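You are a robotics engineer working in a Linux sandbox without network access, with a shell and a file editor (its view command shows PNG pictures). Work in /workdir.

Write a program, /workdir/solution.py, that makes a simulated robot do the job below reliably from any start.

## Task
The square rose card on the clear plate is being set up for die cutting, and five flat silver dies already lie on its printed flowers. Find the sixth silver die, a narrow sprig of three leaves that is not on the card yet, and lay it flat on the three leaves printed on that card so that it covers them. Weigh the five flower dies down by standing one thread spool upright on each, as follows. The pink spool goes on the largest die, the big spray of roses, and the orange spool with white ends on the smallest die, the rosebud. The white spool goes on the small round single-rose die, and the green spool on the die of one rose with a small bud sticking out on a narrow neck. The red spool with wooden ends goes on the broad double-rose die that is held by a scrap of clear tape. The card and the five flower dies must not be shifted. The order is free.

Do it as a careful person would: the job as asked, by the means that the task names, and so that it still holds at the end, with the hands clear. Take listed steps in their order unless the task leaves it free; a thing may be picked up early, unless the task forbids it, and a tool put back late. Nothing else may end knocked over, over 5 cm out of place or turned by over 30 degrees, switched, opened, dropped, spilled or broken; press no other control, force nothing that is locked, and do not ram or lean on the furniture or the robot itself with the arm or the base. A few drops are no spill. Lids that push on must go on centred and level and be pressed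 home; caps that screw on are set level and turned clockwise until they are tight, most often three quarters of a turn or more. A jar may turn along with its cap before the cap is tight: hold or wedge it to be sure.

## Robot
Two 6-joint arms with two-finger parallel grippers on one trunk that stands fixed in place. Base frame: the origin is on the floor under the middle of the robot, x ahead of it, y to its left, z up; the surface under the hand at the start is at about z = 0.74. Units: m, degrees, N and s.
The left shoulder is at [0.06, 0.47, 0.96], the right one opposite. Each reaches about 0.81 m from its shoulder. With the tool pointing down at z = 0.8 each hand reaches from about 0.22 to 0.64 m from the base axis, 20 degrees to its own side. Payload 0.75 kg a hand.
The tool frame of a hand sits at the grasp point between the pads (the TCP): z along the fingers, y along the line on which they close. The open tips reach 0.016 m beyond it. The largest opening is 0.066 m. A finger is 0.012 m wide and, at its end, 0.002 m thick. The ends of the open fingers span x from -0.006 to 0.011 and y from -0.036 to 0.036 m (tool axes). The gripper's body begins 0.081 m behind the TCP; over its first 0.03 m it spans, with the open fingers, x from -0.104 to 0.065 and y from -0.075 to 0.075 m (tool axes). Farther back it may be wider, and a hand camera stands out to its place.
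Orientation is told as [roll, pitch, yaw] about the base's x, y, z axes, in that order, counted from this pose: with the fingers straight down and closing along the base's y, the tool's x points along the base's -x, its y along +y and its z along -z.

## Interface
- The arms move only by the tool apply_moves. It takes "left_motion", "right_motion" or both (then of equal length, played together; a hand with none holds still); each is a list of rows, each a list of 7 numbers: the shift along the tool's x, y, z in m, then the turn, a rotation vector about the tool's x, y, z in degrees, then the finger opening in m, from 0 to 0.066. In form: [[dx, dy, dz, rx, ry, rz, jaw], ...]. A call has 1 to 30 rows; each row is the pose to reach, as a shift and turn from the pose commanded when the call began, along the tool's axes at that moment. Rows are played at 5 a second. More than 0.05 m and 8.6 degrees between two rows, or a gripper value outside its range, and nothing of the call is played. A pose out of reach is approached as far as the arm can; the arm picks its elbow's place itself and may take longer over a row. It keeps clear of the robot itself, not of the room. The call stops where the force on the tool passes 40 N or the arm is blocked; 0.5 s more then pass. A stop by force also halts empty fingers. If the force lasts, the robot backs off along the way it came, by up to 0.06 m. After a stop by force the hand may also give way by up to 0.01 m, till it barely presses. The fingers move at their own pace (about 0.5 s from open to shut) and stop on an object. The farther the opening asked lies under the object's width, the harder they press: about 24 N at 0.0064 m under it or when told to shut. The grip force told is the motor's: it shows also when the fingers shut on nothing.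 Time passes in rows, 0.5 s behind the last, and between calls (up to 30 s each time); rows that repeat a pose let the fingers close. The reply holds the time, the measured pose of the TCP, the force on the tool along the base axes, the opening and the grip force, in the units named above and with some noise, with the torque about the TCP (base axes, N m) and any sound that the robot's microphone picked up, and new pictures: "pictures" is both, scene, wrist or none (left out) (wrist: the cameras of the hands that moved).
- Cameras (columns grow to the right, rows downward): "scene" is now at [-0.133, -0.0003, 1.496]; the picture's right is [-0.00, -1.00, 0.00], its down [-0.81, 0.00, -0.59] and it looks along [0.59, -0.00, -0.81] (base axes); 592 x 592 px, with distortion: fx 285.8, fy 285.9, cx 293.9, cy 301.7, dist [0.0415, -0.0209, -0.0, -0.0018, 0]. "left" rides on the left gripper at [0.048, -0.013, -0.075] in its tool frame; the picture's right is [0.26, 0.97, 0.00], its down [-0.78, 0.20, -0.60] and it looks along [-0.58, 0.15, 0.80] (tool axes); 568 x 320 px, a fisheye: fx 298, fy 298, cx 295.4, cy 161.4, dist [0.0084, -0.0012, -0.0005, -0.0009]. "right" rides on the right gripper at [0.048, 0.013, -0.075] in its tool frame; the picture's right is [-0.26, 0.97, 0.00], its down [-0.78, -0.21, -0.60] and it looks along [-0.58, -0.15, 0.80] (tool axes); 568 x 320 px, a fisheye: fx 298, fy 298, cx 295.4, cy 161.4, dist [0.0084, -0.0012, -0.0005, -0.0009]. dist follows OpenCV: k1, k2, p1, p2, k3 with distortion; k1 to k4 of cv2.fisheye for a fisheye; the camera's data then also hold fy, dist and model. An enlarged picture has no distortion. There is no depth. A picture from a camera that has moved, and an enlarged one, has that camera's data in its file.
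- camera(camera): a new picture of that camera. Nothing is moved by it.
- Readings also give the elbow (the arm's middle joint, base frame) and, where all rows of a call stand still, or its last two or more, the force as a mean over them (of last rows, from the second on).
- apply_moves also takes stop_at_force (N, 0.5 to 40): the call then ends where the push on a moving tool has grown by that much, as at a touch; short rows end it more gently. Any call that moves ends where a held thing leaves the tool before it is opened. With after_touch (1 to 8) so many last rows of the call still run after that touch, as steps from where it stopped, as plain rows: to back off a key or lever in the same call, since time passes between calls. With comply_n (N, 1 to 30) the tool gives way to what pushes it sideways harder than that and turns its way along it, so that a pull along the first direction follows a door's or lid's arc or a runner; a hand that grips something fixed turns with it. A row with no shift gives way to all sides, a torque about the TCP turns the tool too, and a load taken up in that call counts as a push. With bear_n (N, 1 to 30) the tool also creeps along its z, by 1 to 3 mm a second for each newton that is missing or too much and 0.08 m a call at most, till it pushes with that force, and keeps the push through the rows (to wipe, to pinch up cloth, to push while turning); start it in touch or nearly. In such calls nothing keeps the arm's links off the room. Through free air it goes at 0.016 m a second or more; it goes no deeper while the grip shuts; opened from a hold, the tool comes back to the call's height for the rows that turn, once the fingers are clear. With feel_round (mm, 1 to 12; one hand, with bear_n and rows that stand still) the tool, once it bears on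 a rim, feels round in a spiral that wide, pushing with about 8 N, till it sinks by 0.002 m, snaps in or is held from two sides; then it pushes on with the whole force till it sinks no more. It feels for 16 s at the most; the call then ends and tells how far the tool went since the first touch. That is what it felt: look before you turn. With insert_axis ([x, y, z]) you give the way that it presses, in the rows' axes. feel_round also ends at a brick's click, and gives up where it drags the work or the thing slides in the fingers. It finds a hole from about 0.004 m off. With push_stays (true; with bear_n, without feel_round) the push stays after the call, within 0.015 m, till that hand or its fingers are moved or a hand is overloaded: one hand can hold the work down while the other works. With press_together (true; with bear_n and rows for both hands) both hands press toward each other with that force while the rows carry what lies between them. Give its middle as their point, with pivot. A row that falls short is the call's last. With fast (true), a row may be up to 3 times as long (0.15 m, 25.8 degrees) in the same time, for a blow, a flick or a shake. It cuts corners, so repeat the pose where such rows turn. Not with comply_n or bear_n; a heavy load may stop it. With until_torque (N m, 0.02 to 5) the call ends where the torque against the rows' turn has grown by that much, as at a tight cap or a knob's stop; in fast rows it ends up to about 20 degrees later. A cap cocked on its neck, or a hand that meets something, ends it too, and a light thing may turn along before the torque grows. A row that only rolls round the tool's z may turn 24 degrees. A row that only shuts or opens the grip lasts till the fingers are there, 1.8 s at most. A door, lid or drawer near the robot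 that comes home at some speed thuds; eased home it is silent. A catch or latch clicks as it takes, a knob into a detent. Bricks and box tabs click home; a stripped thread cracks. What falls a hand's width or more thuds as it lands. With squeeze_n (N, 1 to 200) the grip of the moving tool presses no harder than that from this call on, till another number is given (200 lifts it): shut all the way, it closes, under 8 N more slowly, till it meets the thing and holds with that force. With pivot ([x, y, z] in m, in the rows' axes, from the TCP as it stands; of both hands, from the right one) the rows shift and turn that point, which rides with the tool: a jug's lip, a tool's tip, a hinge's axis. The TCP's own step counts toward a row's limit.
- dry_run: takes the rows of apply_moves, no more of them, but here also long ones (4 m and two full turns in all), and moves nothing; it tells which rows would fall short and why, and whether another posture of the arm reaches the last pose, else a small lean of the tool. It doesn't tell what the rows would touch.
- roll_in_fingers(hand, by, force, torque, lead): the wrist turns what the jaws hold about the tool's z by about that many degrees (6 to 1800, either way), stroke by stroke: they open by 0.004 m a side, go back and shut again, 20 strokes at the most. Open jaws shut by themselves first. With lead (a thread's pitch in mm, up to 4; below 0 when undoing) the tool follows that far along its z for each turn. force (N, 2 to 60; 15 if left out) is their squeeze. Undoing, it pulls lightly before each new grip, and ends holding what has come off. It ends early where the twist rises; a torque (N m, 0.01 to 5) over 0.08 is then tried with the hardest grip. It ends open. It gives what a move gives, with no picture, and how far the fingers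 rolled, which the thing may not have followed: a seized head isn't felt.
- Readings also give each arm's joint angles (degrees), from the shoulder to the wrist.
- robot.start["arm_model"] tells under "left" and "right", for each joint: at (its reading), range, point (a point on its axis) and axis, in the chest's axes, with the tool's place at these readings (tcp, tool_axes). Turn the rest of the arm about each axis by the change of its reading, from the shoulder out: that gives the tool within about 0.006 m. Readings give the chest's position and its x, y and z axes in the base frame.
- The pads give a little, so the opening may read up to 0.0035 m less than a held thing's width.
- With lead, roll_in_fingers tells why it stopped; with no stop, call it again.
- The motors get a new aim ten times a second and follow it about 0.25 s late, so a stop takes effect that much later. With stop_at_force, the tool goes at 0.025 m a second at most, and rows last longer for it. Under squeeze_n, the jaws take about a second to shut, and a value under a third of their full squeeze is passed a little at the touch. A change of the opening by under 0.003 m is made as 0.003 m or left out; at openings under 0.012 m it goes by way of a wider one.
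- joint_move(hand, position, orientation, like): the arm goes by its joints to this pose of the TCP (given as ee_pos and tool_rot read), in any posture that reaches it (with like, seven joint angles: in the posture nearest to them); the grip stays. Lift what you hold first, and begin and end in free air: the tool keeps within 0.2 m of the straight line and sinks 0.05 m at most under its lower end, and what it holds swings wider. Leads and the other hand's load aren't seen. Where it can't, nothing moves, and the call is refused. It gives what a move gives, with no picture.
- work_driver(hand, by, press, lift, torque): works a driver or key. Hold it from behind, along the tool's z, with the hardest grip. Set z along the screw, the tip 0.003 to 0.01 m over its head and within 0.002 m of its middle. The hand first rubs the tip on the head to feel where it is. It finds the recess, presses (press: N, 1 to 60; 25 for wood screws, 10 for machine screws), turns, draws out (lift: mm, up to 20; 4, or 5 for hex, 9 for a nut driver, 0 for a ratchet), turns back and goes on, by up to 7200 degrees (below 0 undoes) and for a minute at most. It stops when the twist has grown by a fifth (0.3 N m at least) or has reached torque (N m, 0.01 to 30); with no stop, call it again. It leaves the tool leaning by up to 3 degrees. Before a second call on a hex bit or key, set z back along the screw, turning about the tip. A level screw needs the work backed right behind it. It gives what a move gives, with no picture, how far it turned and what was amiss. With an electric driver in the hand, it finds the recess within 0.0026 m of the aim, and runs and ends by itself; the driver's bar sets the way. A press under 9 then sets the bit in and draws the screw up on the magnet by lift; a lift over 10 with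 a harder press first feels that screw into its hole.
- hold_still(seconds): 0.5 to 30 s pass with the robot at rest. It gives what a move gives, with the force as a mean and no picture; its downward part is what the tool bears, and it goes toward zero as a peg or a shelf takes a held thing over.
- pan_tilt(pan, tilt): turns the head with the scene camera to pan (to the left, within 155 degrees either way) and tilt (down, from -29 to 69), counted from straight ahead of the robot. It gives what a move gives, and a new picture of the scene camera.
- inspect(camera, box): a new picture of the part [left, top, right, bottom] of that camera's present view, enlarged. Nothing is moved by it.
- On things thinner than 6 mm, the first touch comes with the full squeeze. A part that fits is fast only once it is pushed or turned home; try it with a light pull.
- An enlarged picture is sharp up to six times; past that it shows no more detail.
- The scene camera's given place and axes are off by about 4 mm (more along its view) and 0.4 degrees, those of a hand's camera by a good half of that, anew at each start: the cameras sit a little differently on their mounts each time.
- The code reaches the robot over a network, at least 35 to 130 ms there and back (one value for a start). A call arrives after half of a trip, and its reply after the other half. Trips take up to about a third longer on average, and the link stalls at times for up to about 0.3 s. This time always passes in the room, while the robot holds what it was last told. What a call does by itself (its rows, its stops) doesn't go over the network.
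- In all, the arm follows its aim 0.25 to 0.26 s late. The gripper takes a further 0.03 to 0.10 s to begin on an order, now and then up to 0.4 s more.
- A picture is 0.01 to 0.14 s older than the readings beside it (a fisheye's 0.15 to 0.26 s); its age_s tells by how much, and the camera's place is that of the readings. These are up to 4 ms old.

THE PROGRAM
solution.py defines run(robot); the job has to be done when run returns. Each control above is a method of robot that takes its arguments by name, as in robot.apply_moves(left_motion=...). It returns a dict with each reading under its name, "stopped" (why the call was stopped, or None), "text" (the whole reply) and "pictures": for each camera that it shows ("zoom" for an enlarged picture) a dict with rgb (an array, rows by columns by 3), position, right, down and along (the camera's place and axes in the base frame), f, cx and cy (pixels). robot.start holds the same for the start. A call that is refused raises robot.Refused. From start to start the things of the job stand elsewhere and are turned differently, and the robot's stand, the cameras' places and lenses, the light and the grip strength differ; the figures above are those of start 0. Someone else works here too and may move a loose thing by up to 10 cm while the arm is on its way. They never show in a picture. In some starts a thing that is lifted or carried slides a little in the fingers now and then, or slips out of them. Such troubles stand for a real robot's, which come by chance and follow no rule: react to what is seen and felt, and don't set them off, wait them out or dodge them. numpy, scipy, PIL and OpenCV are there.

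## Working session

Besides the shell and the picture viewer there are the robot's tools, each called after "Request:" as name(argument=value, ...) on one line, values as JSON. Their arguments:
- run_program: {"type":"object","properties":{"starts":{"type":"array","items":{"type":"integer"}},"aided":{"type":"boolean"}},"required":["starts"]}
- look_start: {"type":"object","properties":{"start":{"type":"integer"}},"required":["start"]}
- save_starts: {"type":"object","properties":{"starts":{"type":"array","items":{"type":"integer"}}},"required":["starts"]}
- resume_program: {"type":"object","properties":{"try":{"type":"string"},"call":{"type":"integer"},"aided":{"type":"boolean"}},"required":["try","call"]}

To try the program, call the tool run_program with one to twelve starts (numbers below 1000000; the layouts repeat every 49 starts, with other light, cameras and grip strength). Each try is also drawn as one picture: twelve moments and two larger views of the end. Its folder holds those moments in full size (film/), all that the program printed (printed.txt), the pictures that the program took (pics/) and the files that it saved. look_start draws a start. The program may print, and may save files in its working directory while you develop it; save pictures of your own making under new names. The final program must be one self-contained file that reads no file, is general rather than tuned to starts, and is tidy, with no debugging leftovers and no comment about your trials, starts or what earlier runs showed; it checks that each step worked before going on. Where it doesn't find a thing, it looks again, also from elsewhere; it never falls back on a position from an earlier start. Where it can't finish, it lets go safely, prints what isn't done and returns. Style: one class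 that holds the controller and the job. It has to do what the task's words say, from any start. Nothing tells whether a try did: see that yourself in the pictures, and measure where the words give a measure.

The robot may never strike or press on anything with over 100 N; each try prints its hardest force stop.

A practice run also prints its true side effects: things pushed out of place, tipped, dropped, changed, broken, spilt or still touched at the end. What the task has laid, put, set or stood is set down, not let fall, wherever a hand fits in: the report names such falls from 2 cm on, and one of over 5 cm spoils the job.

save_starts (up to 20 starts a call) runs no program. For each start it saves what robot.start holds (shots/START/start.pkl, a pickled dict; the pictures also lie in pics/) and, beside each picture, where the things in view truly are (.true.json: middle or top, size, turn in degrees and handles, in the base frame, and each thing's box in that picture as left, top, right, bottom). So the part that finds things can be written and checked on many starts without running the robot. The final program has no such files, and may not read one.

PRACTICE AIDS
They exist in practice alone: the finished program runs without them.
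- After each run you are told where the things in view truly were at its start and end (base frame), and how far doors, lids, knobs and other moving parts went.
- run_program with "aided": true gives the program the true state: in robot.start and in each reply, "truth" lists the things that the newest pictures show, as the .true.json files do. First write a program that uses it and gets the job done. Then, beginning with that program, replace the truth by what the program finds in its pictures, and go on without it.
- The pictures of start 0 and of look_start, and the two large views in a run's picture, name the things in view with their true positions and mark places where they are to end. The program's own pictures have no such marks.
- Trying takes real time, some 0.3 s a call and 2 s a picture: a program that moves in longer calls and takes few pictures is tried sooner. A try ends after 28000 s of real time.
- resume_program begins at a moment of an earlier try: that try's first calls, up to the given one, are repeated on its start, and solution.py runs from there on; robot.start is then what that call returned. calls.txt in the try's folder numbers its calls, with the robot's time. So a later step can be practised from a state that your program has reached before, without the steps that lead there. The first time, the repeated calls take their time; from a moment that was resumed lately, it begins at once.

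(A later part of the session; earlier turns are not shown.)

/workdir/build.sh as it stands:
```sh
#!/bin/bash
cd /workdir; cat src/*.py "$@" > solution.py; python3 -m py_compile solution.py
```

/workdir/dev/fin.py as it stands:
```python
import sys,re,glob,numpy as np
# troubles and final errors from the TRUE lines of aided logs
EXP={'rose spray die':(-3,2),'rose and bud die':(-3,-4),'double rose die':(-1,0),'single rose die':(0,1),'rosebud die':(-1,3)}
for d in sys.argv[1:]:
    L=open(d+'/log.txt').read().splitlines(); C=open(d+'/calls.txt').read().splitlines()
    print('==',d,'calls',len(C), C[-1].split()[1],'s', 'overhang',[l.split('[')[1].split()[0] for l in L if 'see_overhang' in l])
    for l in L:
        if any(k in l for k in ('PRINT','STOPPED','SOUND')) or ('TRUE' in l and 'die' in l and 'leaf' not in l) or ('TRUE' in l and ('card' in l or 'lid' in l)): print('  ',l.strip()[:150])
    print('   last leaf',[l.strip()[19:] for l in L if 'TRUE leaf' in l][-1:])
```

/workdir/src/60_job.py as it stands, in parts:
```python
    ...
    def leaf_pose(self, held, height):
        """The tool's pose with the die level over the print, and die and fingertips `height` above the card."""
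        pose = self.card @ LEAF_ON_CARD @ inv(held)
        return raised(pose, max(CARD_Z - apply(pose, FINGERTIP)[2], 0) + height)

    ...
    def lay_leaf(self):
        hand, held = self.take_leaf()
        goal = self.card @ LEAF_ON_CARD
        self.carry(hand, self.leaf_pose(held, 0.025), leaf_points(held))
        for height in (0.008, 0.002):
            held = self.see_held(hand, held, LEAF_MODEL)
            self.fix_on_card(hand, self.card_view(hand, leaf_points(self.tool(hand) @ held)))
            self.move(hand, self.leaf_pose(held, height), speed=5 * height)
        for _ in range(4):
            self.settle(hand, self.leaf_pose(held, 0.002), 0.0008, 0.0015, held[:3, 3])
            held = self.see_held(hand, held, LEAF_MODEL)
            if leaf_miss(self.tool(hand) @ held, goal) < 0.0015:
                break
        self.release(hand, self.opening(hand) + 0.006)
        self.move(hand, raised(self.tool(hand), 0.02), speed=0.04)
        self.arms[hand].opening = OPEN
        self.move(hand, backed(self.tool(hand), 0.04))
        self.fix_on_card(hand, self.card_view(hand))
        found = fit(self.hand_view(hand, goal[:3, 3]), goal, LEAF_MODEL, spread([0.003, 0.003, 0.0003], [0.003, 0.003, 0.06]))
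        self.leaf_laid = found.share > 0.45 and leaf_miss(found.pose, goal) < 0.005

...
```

Request:
run_program(starts=[6,10,9,15,21,3], aided=true)

```text
start 6: the program ran to its end; ended at 98 s after 72 calls; force stops 0; side effects: none; picture: runs/038_start6/film.png
truly, at the start (base frame, m): leaf trio die middle [0.521, -0.251, 0.837], turned -90.0 degrees; leaves printed on the pink topper top [0.525, -0.056, 0.746], turned -92.0 degrees; thread spool middle [0.322, 0.175, 0.762], turned -95.0 degrees; rose spray die middle [0.47, 0.021, 0.746], turned -92.0 degrees; thread spool middle [0.333, -0.134, 0.762], turned 92.0 degrees; rose and bud die middle [0.444, -0.038, 0.746], turned -92.0 degrees; thread spool middle [0.315, 0.113, 0.762], turned -155.0 degrees; double rose die middle [0.528, 0.043, 0.746], turned -92.0 degrees; thread spool middle [0.401, 0.232, 0.762], turned -82.0 degrees; single rose die middle [0.54, -0.014, 0.746], turned -92.0 degrees; thread spool middle [0.306, -0.06, 0.762], turned -43.0 degrees; rosebud die middle [0.492, -0.048, 0.746], turned -92.0 degrees; bead jar lid middle [0.52, -0.25, 0.829], turned -90.0 degrees; lamp head middle [0.627, 0.163, 1.196], turned to -0.0 degrees (shut 0.0, open 60.0); bead jar middle [0.52, -0.25, 0.786], turned -90.0 degrees; brown non-stick liner middle [0.474, 0.034, 0.74], turned -90.0 degrees
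truly, at the end (base frame, m): leaf trio die middle [0.523, -0.057, 0.746], turned -93.0 degrees; leaves printed on the pink topper top [0.525, -0.056, 0.746], turned -92.0 degrees; thread spool middle [0.322, 0.175, 0.762], turned -95.0 degrees; rose spray die middle [0.47, 0.021, 0.746], turned -92.0 degrees; thread spool middle [0.333, -0.134, 0.762], turned 92.0 degrees; rose and bud die middle [0.444, -0.038, 0.746], turned -92.0 degrees; thread spool middle [0.315, 0.113, 0.762], turned -155.0 degrees; double rose die middle [0.528, 0.043, 0.746], turned -92.0 degrees; thread spool middle [0.401, 0.232, 0.762], turned -82.0 degrees; single rose die middle [0.54, -0.014, 0.746], turned -92.0 degrees; thread spool middle [0.306, -0.06, 0.762], turned -43.0 degrees; rosebud die middle [0.492, -0.048, 0.746], turned -93.0 degrees; pink rose topper card middle [0.489, 0.001, 0.746], turned -92.0 degrees; scored cutting plate middle [0.468, 0.001, 0.744], turned -91.0 degrees; pink silicone mat middle [0.508, 0.012, 0.741], turned -90.0 degrees; brown non-stick liner middle [0.474, 0.034, 0.74], turned -90.0 degrees
truly, parts that move: lamp head turns from 0 (shut) to 60 (open) degrees: -0 at the start, -0 to -0 on the way, -0 at the end

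start 10: the program ran to its end; ended at 80 s after 57 calls; force stops 0; side effects: none; picture: runs/038_start10/film.png
truly, at the start (base frame, m): leaf trio die middle [0.521, -0.251, 0.837], turned -90.0 degrees; leaves printed on the pink topper top [0.525, -0.056, 0.746], turned -92.0 degrees; thread spool middle [0.331, 0.206, 0.762], turned -131.0 degrees; rose spray die middle [0.47, 0.021, 0.746], turned -92.0 degrees; thread spool middle [0.3, -0.18, 0.762], turned -108.0 degrees; rose and bud die middle [0.444, -0.038, 0.746], turned -92.0 degrees; thread spool middle [0.297, 0.086, 0.762], turned -7.0 degrees; double rose die middle [0.528, 0.043, 0.746], turned -92.0 degrees; thread spool middle [0.388, 0.231, 0.762], turned -5.0 degrees; single rose die middle [0.54, -0.014, 0.746], turned -92.0 degrees; thread spool middle [0.317, -0.051, 0.762], turned -127.0 degrees; rosebud die middle [0.492, -0.048, 0.746], turned -92.0 degrees; brown non-stick liner middle [0.474, 0.034, 0.74], turned -90.0 degrees; scored cutting plate middle [0.468, 0.001, 0.744], turned -91.0 degrees; pink rose topper card middle [0.489, 0.001, 0.746], turned -92.0 degrees; pink silicone mat middle [0.508, 0.012, 0.741], turned -90.0 degrees
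truly, at the end (base frame, m): leaf trio die middle [0.524, -0.057, 0.746], turned -93.0 degrees; leaves printed on the pink topper top [0.525, -0.056, 0.746], turned -92.0 degrees; thread spool middle [0.331, 0.206, 0.762], turned -131.0 degrees; rose spray die middle [0.469, 0.021, 0.746], turned -92.0 degrees; thread spool middle [0.3, -0.18, 0.762], turned -108.0 degrees; rose and bud die middle [0.444, -0.039, 0.746], turned -92.0 degrees; thread spool middle [0.297, 0.086, 0.762], turned -7.0 degrees; double rose die middle [0.528, 0.042, 0.746], turned -92.0 degrees; thread spool middle [0.388, 0.231, 0.762], turned -5.0 degrees; single rose die middle [0.54, -0.015, 0.746], turned -92.0 degrees; thread spool middle [0.317, -0.051, 0.762], turned -127.0 degrees; rosebud die middle [0.492, -0.048, 0.746], turned -92.0 degrees; pink rose topper card middle [0.489, 0.001, 0.746], turned -92.0 degrees; scored cutting plate middle [0.468, 0.001, 0.744], turned -91.0 degrees; pink silicone mat middle [0.508, 0.012, 0.741], turned -90.0 degrees; brown non-stick liner middle [0.474, 0.034, 0.74], turned -90.0 degrees

start 9: the program ran to its end; ended at 87 s after 59 calls; force stops 0; side effects: none; picture: runs/038_start9/film.png
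truly, at the start (base frame, m): leaf trio die middle [0.521, -0.251, 0.837], turned -90.0 degrees; leaves printed on the pink topper top [0.525, -0.056, 0.746], turned -92.0 degrees; thread spool middle [0.309, 0.158, 0.762], turned -41.0 degrees; rose spray die middle [0.47, 0.021, 0.746], turned -92.0 degrees; thread spool middle [0.311, -0.162, 0.762], turned 131.0 degrees; rose and bud die middle [0.444, -0.038, 0.746], turned -92.0 degrees; thread spool middle [0.331, 0.089, 0.762], turned 56.0 degrees; double rose die middle [0.528, 0.043, 0.746], turned -92.0 degrees; thread spool middle [0.369, 0.201, 0.762], turned -88.0 degrees; single rose die middle [0.54, -0.014, 0.746], turned -92.0 degrees; thread spool middle [0.304, -0.014, 0.762], turned 78.0 degrees; rosebud die middle [0.492, -0.048, 0.746], turned -92.0 degrees; lamp head middle [0.627, 0.163, 1.196], turned to -0.0 degrees (shut 0.0, open 60.0); brown non-stick liner middle [0.474, 0.034, 0.74], turned -90.0 degrees; scored cutting plate middle [0.468, 0.001, 0.744], turned -91.0 degrees; pink rose topper card middle [0.489, 0.001, 0.746], turned -92.0 degrees
truly, at the end (base frame, m): leaf trio die middle [0.525, -0.056, 0.746], turned -93.0 degrees; leaves printed on the pink topper top [0.525, -0.056, 0.746], turned -92.0 degrees; thread spool middle [0.309, 0.158, 0.762], turned -41.0 degrees; rose spray die middle [0.47, 0.021, 0.746], turned -92.0 degrees; thread spool middle [0.311, -0.162, 0.762], turned 131.0 degrees; rose and bud die middle [0.444, -0.038, 0.746], turned -92.0 degrees; thread spool middle [0.331, 0.089, 0.762], turned 56.0 degrees; double rose die middle [0.528, 0.043, 0.746], turned -92.0 degrees; thread spool middle [0.369, 0.201, 0.762], turned -88.0 degrees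; single rose die middle [0.54, -0.014, 0.746], turned -92.0 degrees; thread spool middle [0.304, -0.014, 0.762], turned 78.0 degrees; rosebud die middle [0.492, -0.048, 0.746], turned -92.0 degrees; pink rose topper card middle [0.489, 0.001, 0.746], turned -92.0 degrees; scored cutting plate middle [0.468, 0.001, 0.744], turned -91.0 degrees; pink silicone mat middle [0.508, 0.013, 0.741], turned -90.0 degrees; brown non-stick liner middle [0.474, 0.034, 0.74], turned -90.0 degrees
truly, parts that move: lamp head turns from 0 (shut) to 60 (open) degrees: -0 at the start, -0 to -0 on the way, -0 at the end

start 15: the program ran to its end; ended at 78 s after 56 calls; force stops 0; side effects: none; picture: runs/038_start15/film.png
truly, at the start (base frame, m): leaf trio die middle [0.571, -0.301, 0.837], turned -90.0 degrees; leaves printed on the pink topper top [0.575, -0.106, 0.746], turned -92.0 degrees; thread spool middle [0.397, 0.192, 0.762], turned 112.0 degrees; rose spray die middle [0.52, -0.029, 0.746], turned -92.0 degrees; thread spool middle [0.367, -0.222, 0.762], turned 9.0 degrees; rose and bud die middle [0.494, -0.088, 0.746], turned -92.0 degrees; thread spool middle [0.367, 0.071, 0.762], turned -94.0 degrees; double rose die middle [0.578, -0.007, 0.746], turned -92.0 degrees; thread spool middle [0.482, 0.156, 0.762], turned 138.0 degrees; single rose die middle [0.59, -0.064, 0.746], turned -92.0 degrees; thread spool middle [0.353, -0.064, 0.762], turned -140.0 degrees; rosebud die middle [0.542, -0.098, 0.746], turned -92.0 degrees; brown non-stick liner middle [0.524, -0.016, 0.74], turned -90.0 degrees; scored cutting plate middle [0.518, -0.049, 0.744], turned -91.0 degrees; pink rose topper card middle [0.539, -0.049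, 0.746], turned -92.0 degrees; pink silicone mat middle [0.558, -0.038, 0.741], turned -90.0 degrees
truly, at the end (base frame, m): leaf trio die middle [0.575, -0.106, 0.746], turned -93.0 degrees; leaves printed on the pink topper top [0.575, -0.106, 0.746], turned -92.0 degrees; thread spool middle [0.397, 0.192, 0.762], turned 112.0 degrees; rose spray die middle [0.52, -0.029, 0.746], turned -92.0 degrees; thread spool middle [0.367, -0.222, 0.762], turned 9.0 degrees; rose and bud die middle [0.494, -0.088, 0.746], turned -92.0 degrees; thread spool middle [0.367, 0.071, 0.762], turned -94.0 degrees; double rose die middle [0.578, -0.007, 0.746], turned -92.0 degrees; thread spool middle [0.482, 0.156, 0.762], turned 138.0 degrees; single rose die middle [0.59, -0.064, 0.746], turned -92.0 degrees; thread spool middle [0.353, -0.064, 0.762], turned -140.0 degrees; rosebud die middle [0.542, -0.098, 0.746], turned -92.0 degrees; pink rose topper card middle [0.539, -0.049, 0.746], turned -92.0 degrees; scored cutting plate middle [0.518, -0.049, 0.744], turned -91.0 degrees; pink silicone mat middle [0.558, -0.038, 0.741], turned -90.0 degrees; brown non-stick liner middle [0.524, -0.016, 0.74], turned -90.0 degrees

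start 21: the program ran to its end; ended at 91 s after 66 calls; force stops 0; side effects: none; picture: runs/038_start21/film.png
truly, at the start (base frame, m): leaf trio die middle [0.571, -0.201, 0.837], turned -90.0 degrees; leaves printed on the pink topper top [0.575, -0.006, 0.746], turned -92.0 degrees; thread spool middle [0.36, 0.264, 0.762], turned -132.0 degrees; rose spray die middle [0.52, 0.071, 0.746], turned -92.0 degrees; thread spool middle [0.356, -0.016, 0.762], turned 44.0 degrees; rose and bud die middle [0.494, 0.012, 0.746], turned -92.0 degrees; thread spool middle [0.382, 0.143, 0.762], turned 88.0 degrees; double rose die middle [0.578, 0.093, 0.746], turned -92.0 degrees; thread spool middle [0.421, 0.297, 0.762], turned -159.0 degrees; single rose die middle [0.59, 0.036, 0.746], turned -92.0 degrees; thread spool middle [0.368, 0.041, 0.762], turned 113.0 degrees; rosebud die middle [0.542, 0.002, 0.746], turned -92.0 degrees; brown non-stick liner middle [0.524, 0.084, 0.74], turned -90.0 degrees; scored cutting plate middle [0.518, 0.051, 0.744], turned -91.0 degrees; pink rose topper card middle [0.539, 0.051, 0.746], turned -92.0 degrees; pink silicone mat middle [0.558, 0.062, 0.741], turned -90.0 degrees
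truly, at the end (base frame, m): leaf trio die middle [0.574, -0.006, 0.746], turned -92.0 degrees; leaves printed on the pink topper top [0.575, -0.006, 0.746], turned -92.0 degrees; thread spool middle [0.36, 0.264, 0.762], turned -132.0 degrees; rose spray die middle [0.52, 0.071, 0.746], turned -92.0 degrees; thread spool middle [0.356, -0.016, 0.762], turned 44.0 degrees; rose and bud die middle [0.494, 0.011, 0.746], turned -92.0 degrees; thread spool middle [0.382, 0.143, 0.762], turned 88.0 degrees; double rose die middle [0.578, 0.092, 0.746], turned -92.0 degrees; thread spool middle [0.421, 0.297, 0.762], turned -159.0 degrees; single rose die middle [0.59, 0.035, 0.746], turned -92.0 degrees; thread spool middle [0.368, 0.041, 0.762], turned 113.0 degrees; rosebud die middle [0.542, 0.002, 0.746], turned -92.0 degrees; pink rose topper card middle [0.539, 0.051, 0.746], turned -92.0 degrees; scored cutting plate middle [0.518, 0.051, 0.744], turned -91.0 degrees; pink silicone mat middle [0.558, 0.062, 0.741], turned -90.0 degrees; brown non-stick liner middle [0.524, 0.084, 0.74], turned -90.0 degrees

start 3: the program ran to its end; ended at 86 s after 59 calls; force stops 0; side effects: none; picture: runs/038_start3/film.png
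truly, at the start (base frame, m): leaf trio die middle [0.521, -0.201, 0.837], turned -90.0 degrees; leaves printed on the pink topper top [0.525, -0.006, 0.746], turned -92.0 degrees; thread spool middle [0.334, 0.269, 0.762], turned -31.0 degrees; rose spray die middle [0.47, 0.071, 0.746], turned -92.0 degrees; thread spool middle [0.316, -0.114, 0.762], turned -130.0 degrees; rose and bud die middle [0.444, 0.012, 0.746], turned -92.0 degrees; thread spool middle [0.334, 0.149, 0.762], turned 7.0 degrees; double rose die middle [0.528, 0.093, 0.746], turned -92.0 degrees; thread spool middle [0.452, 0.262, 0.762], turned 8.0 degrees; single rose die middle [0.54, 0.036, 0.746], turned -92.0 degrees; thread spool middle [0.308, 0.052, 0.762], turned 130.0 degrees; rosebud die middle [0.492, 0.002, 0.746], turned -92.0 degrees; bead jar lid middle [0.52, -0.2, 0.829], turned -90.0 degrees; bead jar middle [0.52, -0.2, 0.786], turned -90.0 degrees; brown non-stick liner middle [0.474, 0.084, 0.74], turned -90.0 degrees; lamp head middle [0.627, 0.213, 1.196], turned to -0.0 degrees (shut 0.0, open 60.0)
truly, at the end (base frame, m): leaf trio die middle [0.524, -0.007, 0.746], turned -93.0 degrees; leaves printed on the pink topper top [0.525, -0.006, 0.746], turned -92.0 degrees; thread spool middle [0.334, 0.269, 0.762], turned -31.0 degrees; rose spray die middle [0.47, 0.071, 0.746], turned -92.0 degrees; thread spool middle [0.316, -0.114, 0.762], turned -130.0 degrees; rose and bud die middle [0.444, 0.012, 0.746], turned -92.0 degrees; thread spool middle [0.334, 0.149, 0.762], turned 7.0 degrees; double rose die middle [0.528, 0.093, 0.746], turned -92.0 degrees; thread spool middle [0.452, 0.262, 0.762], turned 8.0 degrees; single rose die middle [0.54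, 0.036, 0.746], turned -92.0 degrees; thread spool middle [0.308, 0.052, 0.762], turned 130.0 degrees; rosebud die middle [0.492, 0.002, 0.746], turned -92.0 degrees; pink rose topper card middle [0.489, 0.051, 0.746], turned -92.0 degrees; scored cutting plate middle [0.468, 0.051, 0.744], turned -91.0 degrees; pink silicone mat middle [0.508, 0.062, 0.741], turned -90.0 degrees; brown non-stick liner middle [0.474, 0.084, 0.74], turned -90.0 degrees
truly, parts that move: lamp head turns from 0 (shut) to 60 (open) degrees: -0 at the start, -0 to -0 on the way, -0 at the end
```

```bash
cd /workdir && python3 dev/fin.py runs/038_*; cat runs/038_start6/log.txt | cut -c1-190
```

```text
== runs/038_start10 calls 57 79.5 s overhang ['0.', '10.4']
   TRUE rose spray die (0.469, 0.021, 0.746, -92.0, 0)
   TRUE rose and bud die (0.444, -0.039, 0.746, -92.0, 0)
   TRUE double rose die (0.528, 0.042, 0.746, -92.0, 0)
   TRUE single rose die (0.54, -0.015, 0.746, -92.0, 0)
   last leaf ['(0.524, -0.057, 0.746, -93.0, 0)']
== runs/038_start15 calls 56 78.4 s overhang ['-0.3', '11.']
   last leaf ['(0.575, -0.106, 0.746, -93.0, 0)']
== runs/038_start21 calls 66 90.7 s overhang ['-0.2', '10.6']
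   TRUE rose and bud die (0.494, 0.011, 0.746, -92.0, 0)
   TRUE double rose die (0.578, 0.092, 0.746, -92.0, 0)
   TRUE single rose die (0.59, 0.035, 0.746, -92.0, 0)
   last leaf ['(0.574, -0.006, 0.746, -92.0, 0)']
== runs/038_start3 calls 59 85.9 s overhang ['-0.3', '10.4']
   last leaf ['(0.524, -0.007, 0.746, -93.0, 0)']
== runs/038_start6 calls 72 97.8 s overhang ['-0.4', '10.4']
   TRUE rosebud die (0.492, -0.048, 0.746, -93.0, 0)
   last leaf ['(0.523, -0.057, 0.746, -93.0, 0)']
== runs/038_start9 calls 59 87.1 s overhang ['-0.2', '10.6']
   last leaf ['(0.525, -0.056, 0.746, -93.0, 0)']
  move c1 t1 r to [ 318.3 -155.9 1044.1] miss [-0.1 -0.2  0.1] h-0 l1
  move c3 t4 r to [ 320.  -366.5 1000. ] miss [-0.5  0.1 -3.8] h31 l0
  move c4 t6 l to [ 325.4  140.2 1038.8] miss [0. 0. 0.] h-0 l1
  move c6 t9 l to [ 320.   366.7 1000. ] miss [-0.7  0.4 -0.8] h-31 l0
   #0 card 0.82 n1074 d [-3.3 -0.9  2.2] [-0.3 -0.4  1. ] at [486.7  -0.8 747.9] yaw -2.0 tilt 0.4
survey c10 t9 w(399,229) r(314,111) o(306,-62) p(321,173) g(332,-136)
   #9 leaf 0.93 n244 d [-0.4  0.1 -0.7] [ 0.5  0.1 -1.6] at [ 520.4 -252.9  835.3] yaw 28.4 tilt 0.5
  move c12 t23 r to [452.2 -38.7 886.7] miss [-0.5 -0.5 -0.3] h48 l20
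  grip c13 t25 ('right', 0.03) 0.03
   #17 other 1.00 n84 d [-1.2  2.5  2.5] [ 0.  -0.1 -0.1] at [452.  -35.5 883.7] yaw -132.1 tilt 159.9
  grip c15 t26 ('right', 0.066) 0.066
   #18 other 1.00 n84 d [-1.5  2.4  3.1] [ 0.  -0.1 -0.2] at [451.9 -35.5 881.7] yaw -132.0 tilt 159.9
   #19 card 0.87 n867 d [4.  8.1 2.7] [ 1.4 -1.1 -3.5] at [491.    7.2 748.4] yaw -5.5 tilt 1.8
  move c18 t30 r to [431.3 -23.9 849.6] miss [ 1.  -0.4 -0.7] h23 l30
   #20 card 0.83 n767 d [-2.9  3.2  1. ] [0.6 0.  0.3] at [483.9   2.5 746.7] yaw -1.7 tilt 0.6
  move c20 t34 r to [ 499.6 -264.2  908.1] miss [-0.4 -0.4  1. ] h28 l10
   #21 leaf 0.89 n232 d [ 2.5 -1.5  0.3] [-0.   0.2  0.1] at [ 523.4 -253.   835.6] yaw 28.6 tilt 0.2
   #22 lid 0.61 n73 d [-0.1  0.1  0.3] [-0.  0. -0.] at [ 522.3 -251.9  835.9] yaw -0.0 tilt 0.0
  see_overhang c21 t34 [-0.4  1.5  0.3]
  move c22 t36 r to [ 564.  -230.3  872.2] miss [-0.1  0.4  1.5] h29 l15
  grip c23 t38 ('right', 0.001) 0.0
   #23 leaf 0.77 n77 d [ 0.9  1.6 -0.8] [0.1 0.1 0.7] at [ 523.4 -251.2  834.8] yaw 29.3 tilt 0.2
  move c25 t40 r to [ 563.8 -227.9  851.5] miss [ 1.2 -0.7  0.6] h29 l15
   #24 leaf 0.69 n92 d [ 0.4  0.  -0.5] [ 0.1  0.2 -0. ] at [ 523.7 -250.9  834.3] yaw 29.2 tilt 0.2
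  settle c30 t46 r to [ 564.1 -227.8  850.9] miss [-0.   0.8  0.3] h29 l15
      TRUE leaf trio die (0.514, -0.254, 0.837, -90.0, 0)
  move c31 t48 r to [ 553.6 -233.6  851.4] miss [ 0.3 -0.3  1. ] h29 l15
      TRUE leaf trio die (0.512, -0.255, 0.837, -91.0, 0)
      TRUE leaf trio die (0.511, -0.255, 0.837, -91.0, 0)
  move c34 t52 r to [ 564.1 -227.8  880.9] miss [ 0.1 -1.4  0.1] h29 l15
  move c35 t54 r to [ 494.2 -267.4  907.2] miss [-2.  -1.1  0.7] h29 l10
   #25 leaf 0.91 n239 d [-1.8 -0.7  1.4] [-0.   0.1 -1.2] at [ 513.7 -257.4  835.7] yaw 28.0 tilt 0.1
   #26 lid 0.63 n76 d [-0.3 -0.2 -0.2] [-0.1  0.  -0. ] at [ 522.4 -251.6  835.5] yaw -0.0 tilt 0.1
  see_overhang c36 t54 [10.4  1.  -0.2]
  move c37 t57 r to [ 489.7 -269.2  876.6] miss [0.2 1.4 1.1] h41 l22
   #27 leaf 0.86 n226 d [ 0.4  1.2 -0.3] [-0.1  0.2  0.2] at [ 513.5 -256.1  835.3] yaw 28.2 tilt 0.2
  move c39 t59 r to [ 489.6 -268.1  857.2] miss [ 1.1 -0.7  1.7] h41 l22
   #28 leaf 0.73 n191 d [ 0.9 -0.1 -1.1] [-0.1  0.3  0.1] at [ 514.3 -255.8  834.3] yaw 28.3 tilt 0.3
  settle c43 t63 r to [ 490.4 -267.7  851.2] miss [-0.1 -0.6 -0. ] h41 l22
  move c44 t65 r to [ 490.4 -267.7  847.2] miss [0.9 0.8 3.6] h41 l22
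  settle c46 t68 r to [ 490.4 -267.7  847.2] miss [0.1 0.3 0.8] h41 l22
      TRUE leaf trio die (0.511, -0.255, 0.837, -90.0, 1)
  grip c47 t69 ('right', 0) 0.0121
      TRUE leaf trio die (0.51, -0.257, 0.85, -90.0, 2)
  move c48 t71 r to [ 488.7 -269.2  859.7] miss [-0.6  0.9  1. ] h41 l22
   #29 leaf 0.78 n142 d [0.3 0.1 1.1] [ 1.1 -0.5  0.8] at [ 513.5 -257.5  847.6] yaw 29.2 tilt 1.1
   #30 leaf 0.77 n141 d [0.3 0.1 1.1] [ 1.2 -0.5  0.8] at [ 513.5 -257.5  847.6] yaw 29.2 tilt 1.2
  see_held c49 t71 [-20.4  -6.5  20.2] [-20.6  -0.9 -53.5] 0.0121
      TRUE leaf trio die (0.525, -0.059, 0.781, -93.0, 0)
  move c50 t76 r to [498.3 -68.6 790.2] miss [-1.4  1.1 -0.6] h38 l21
   #31 leaf 0.73 n130 d [-1.4 -0.1  0.9] [-0.7 -0.2 -0.2] at [523.3 -59.3 780.3] yaw 26.0 tilt 0.8
   #32 leaf 0.75 n134 d [-0.4 -0.1  0.2] [ 1.  -0.4 -0.1] at [524.2 -58.8 779.6] yaw 26.1 tilt 1.0
  see_held c51 t76 [-19.5  -6.3  18.9] [-20.6  -0.2 -53.5] 0.0121
      TRUE leaf trio die (0.525, -0.058, 0.781, -93.0, 0)
   #33 card 0.80 n455 d [ 0.3  1.1 -0.8] [-0.1  0.1  0. ] at [487.1   0.3 744.9] yaw -2.0 tilt 0.2
      TRUE leaf trio die (0.525, -0.054, 0.764, -92.0, 1)
  move c53 t78 r to [499.6 -68.1 773.2] miss [ 0.1 -1.8 -1. ] h38 l21
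   #34 leaf 0.75 n136 d [ 0.6 -0.  -0.3] [0.5 0.3 0.2] at [523.5 -55.4 763.4] yaw 26.5 tilt 0.7
   #35 leaf 0.77 n141 d [ 2.1  0.2 -1.4] [ 1.5 -0.4  0.1] at [524.8 -54.6 762.3] yaw 26.3 tilt 1.7
  see_held c54 t78 [-19.9  -6.4  19.4] [-20.7  -0.8 -53.4] 0.0121
   #36 card 0.75 n322 d [-0.2 -0.1 -0.2] [-0.   0.   0.1] at [486.5  -0.9 745.5] yaw -1.9 tilt 0.0
      TRUE leaf trio die (0.523, -0.056, 0.757, -93.0, 0)
  move c56 t81 r to [498.9 -68.1 767.2] miss [ 1.1  0.3 -0.4] h38 l21
      TRUE leaf trio die (0.524, -0.057, 0.755, -93.0, 0)
      TRUE leaf trio die (0.526, -0.055, 0.758, -93.0, 0)
      TRUE leaf trio die (0.527, -0.054, 0.759, -93.0, 1)
      TRUE leaf trio die (0.525, -0.054, 0.758, -92.0, 1)
  settle c60 t86 r to [498.9 -68.1 767.2] miss [-0.1 -1.7 -0.7] h38 l21
   #37 leaf 0.77 n140 d [ 1.   0.1 -0.7] [ 0.1 -0.2 -0.1] at [524.  -55.1 756.5] yaw 26.3 tilt 0.6
   #38 leaf 0.79 n143 d [ 1.2  0.1 -0.9] [ 0.3 -0.3 -0.1] at [524.2 -54.9 756.3] yaw 26.3 tilt 0.8
  see_held c61 t86 [-20.6  -6.5  20.4] [-20.4  -0.8 -53.5] 0.0121
      TRUE leaf trio die (0.523, -0.058, 0.755, -93.0, 1)
      TRUE leaf trio die (0.526, -0.056, 0.759, -93.0, 0)
      TRUE leaf trio die (0.525, -0.055, 0.758, -93.0, 1)
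  settle c65 t92 r to [498.1 -68.7 767.2] miss [0.3 0.1 1.4] h38 l21
   #39 leaf 0.78 n143 d [ 0.3  0.  -0.2] [-0.  -0.1  0. ] at [523.2 -57.5 754. ] yaw 25.9 tilt 0.3
   #40 leaf 0.78 n142 d [ 0.4  0.  -0.3] [ 0.  -0.1  0. ] at [523.3 -57.5 754. ] yaw 25.9 tilt 0.4
  see_held c66 t92 [-20.8  -6.5  20.8] [-20.4  -0.7 -53.6] 0.0121
      TRUE leaf trio die (0.523, -0.057, 0.746, -93.0, 0)
  release c67 t93 ('right', 0.018099999999999998) 0.0181
      TRUE rosebud die (0.492, -0.048, 0.746, -93.0, 0)
  move c68 t95 r to [497.5 -69.  785.3] miss [1.2 1.1 2.6] h38 l21
  move c69 t97 r to [484.6 -78.4 820.1] miss [0.7 1.5 2.8] h38 l21
   #41 card 0.78 n660 d [-0.2 -0.4 -0.1] [-0.   0.  -0.1] at [486.5  -1.2 745.6] yaw -2.1 tilt 0.0
   #42 leaf 0.89 n234 d [-1.2 -0.1  0.2] [-0.  -0.  -0.2] at [522.1 -58.2 745.9] yaw 25.8 tilt 0.0
laid True
```

```bash
cd /workdir && for s in 10 21; do echo == $s; grep -n -A200 "see_held" runs/038_start$s/log.txt | tail -n +3 | grep -v "#" | cut -c1-150 | tail -32; done
```

```text
== 10
52-  move c44 t68 r to [499.  -66.9 790.2] miss [0.  0.5 0.7] h41 l22
55:  see_held c45 t68 [-20.8  -7.5  20.8] [-21.    0.4 -53.3] 0.0122
56-      TRUE leaf trio die (0.524, -0.057, 0.779, -93.0, 0)
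58-      TRUE leaf trio die (0.525, -0.056, 0.761, -93.0, 1)
59-  move c47 t71 r to [500.3 -66.  773.2] miss [0.1 0.7 0.2] h41 l22
62:  see_held c48 t71 [-22.2  -7.7  22.6] [-21.    0.4 -53.3] 0.0122
63-      TRUE leaf trio die (0.526, -0.056, 0.761, -93.0, 0)
65-      TRUE leaf trio die (0.525, -0.057, 0.756, -93.0, 0)
66-  move c50 t73 r to [498.7 -67.  767.2] miss [-0.5  0.1 -0.1] h41 l22
67-  settle c50 t73 r to [498.7 -67.  767.2] miss [-0.5  0.1 -0.1] h41 l22
70:  see_held c51 t73 [-21.3  -7.6  21.2] [-21.2   1.8 -53.2] 0.0122
71-      TRUE leaf trio die (0.524, -0.057, 0.746, -93.0, 0)
72-  release c52 t75 ('right', 0.0182) 0.0182
73-      TRUE rose spray die (0.469, 0.021, 0.746, -92.0, 0)
74-      TRUE rose and bud die (0.444, -0.039, 0.746, -92.0, 0)
75-      TRUE double rose die (0.528, 0.042, 0.746, -92.0, 0)
76-      TRUE single rose die (0.54, -0.015, 0.746, -92.0, 0)
77-  move c53 t77 r to [498.5 -68.  785.5] miss [2.3 2.4 5.4] h41 l22
78-  move c54 t79 r to [485.7 -79.7 817.5] miss [1.  0.  2.2] h41 l21
81-laid True
== 21
49-  move c47 t72 r to [554.9 -17.5 790.3] miss [ 1.3  0.3 -1.2] h40 l30
52:  see_held c48 t72 [-15.6  -7.2  24.7] [-28.5  -0.3 -49.7] 0.0123
54-      TRUE leaf trio die (0.575, -0.006, 0.762, -92.0, 1)
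55-  move c50 t75 r to [555.8 -17.2 773.3] miss [ 0.3 -0.6 -2. ] h40 l30
58:  see_held c51 t75 [-15.5  -7.2  24.5] [-28.9  -0.1 -49.5] 0.0123
60-      TRUE leaf trio die (0.574, -0.007, 0.753, -93.0, 1)
61-  move c53 t78 r to [555.7 -17.1 767.3] miss [0.5 1.2 1. ] h39 l30
62-      TRUE leaf trio die (0.574, -0.006, 0.753, -93.0, 1)
63-  settle c54 t80 r to [555.7 -17.1 767.3] miss [ 0.  -0.3  1.5] h39 l30
66:  see_held c55 t80 [-16.3  -7.3  25.8] [-28.7  -0.  -49.6] 0.0123
67-      TRUE leaf trio die (0.573, -0.005, 0.753, -93.0, 1)
68-      TRUE leaf trio die (0.572, -0.007, 0.752, -93.0, 1)
69-      TRUE rose and bud die (0.494, 0.011, 0.746, -92.0, 0)
70-      TRUE double rose die (0.578, 0.092, 0.746, -92.0, 0)
71-      TRUE single rose die (0.59, 0.035, 0.746, -92.0, 0)
72-      TRUE leaf trio die (0.572, -0.008, 0.753, -93.0, 1)
73-      TRUE leaf trio die (0.574, -0.007, 0.756, -92.0, 1)
74-  settle c59 t85 r to [554.7 -17.9 767.3] miss [-0.7 -0.1 -1.4] h40 l30
77:  see_held c60 t85 [-16.1  -7.3  25.2] [-29.    1.2 -49.4] 0.0123
78-      TRUE leaf trio die (0.574, -0.006, 0.746, -92.0, 0)
79-  release c61 t86 ('right', 0.0183) 0.0182
80-  move c62 t88 r to [555.7 -17.4 789.5] miss [2.  1.8 6.3] h40 l30
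81-  move c63 t90 r to [538.4 -31.6 818. ] miss [0.6 0.1 4. ] h40 l29
84-laid True
```

```bash
cd /workdir && python3 - <<'E'
p='src/60_job.py'; s=open(p).read()
s=s.replace("for height in (0.008, 0.002):","for height in (0.009, 0.004):").replace("self.leaf_pose(held, 0.002), 0.0008","self.leaf_pose(held, 0.004), 0.0008")
open(p,'w').write(s)
E
./build.sh dev/dbg.py; ls runs | sed 's/.*start//' | sort -n | uniq | tr '\n' ' '
```

```text
0 1 2 3 4 5 6 7 8 9 10 11 15 21 
```

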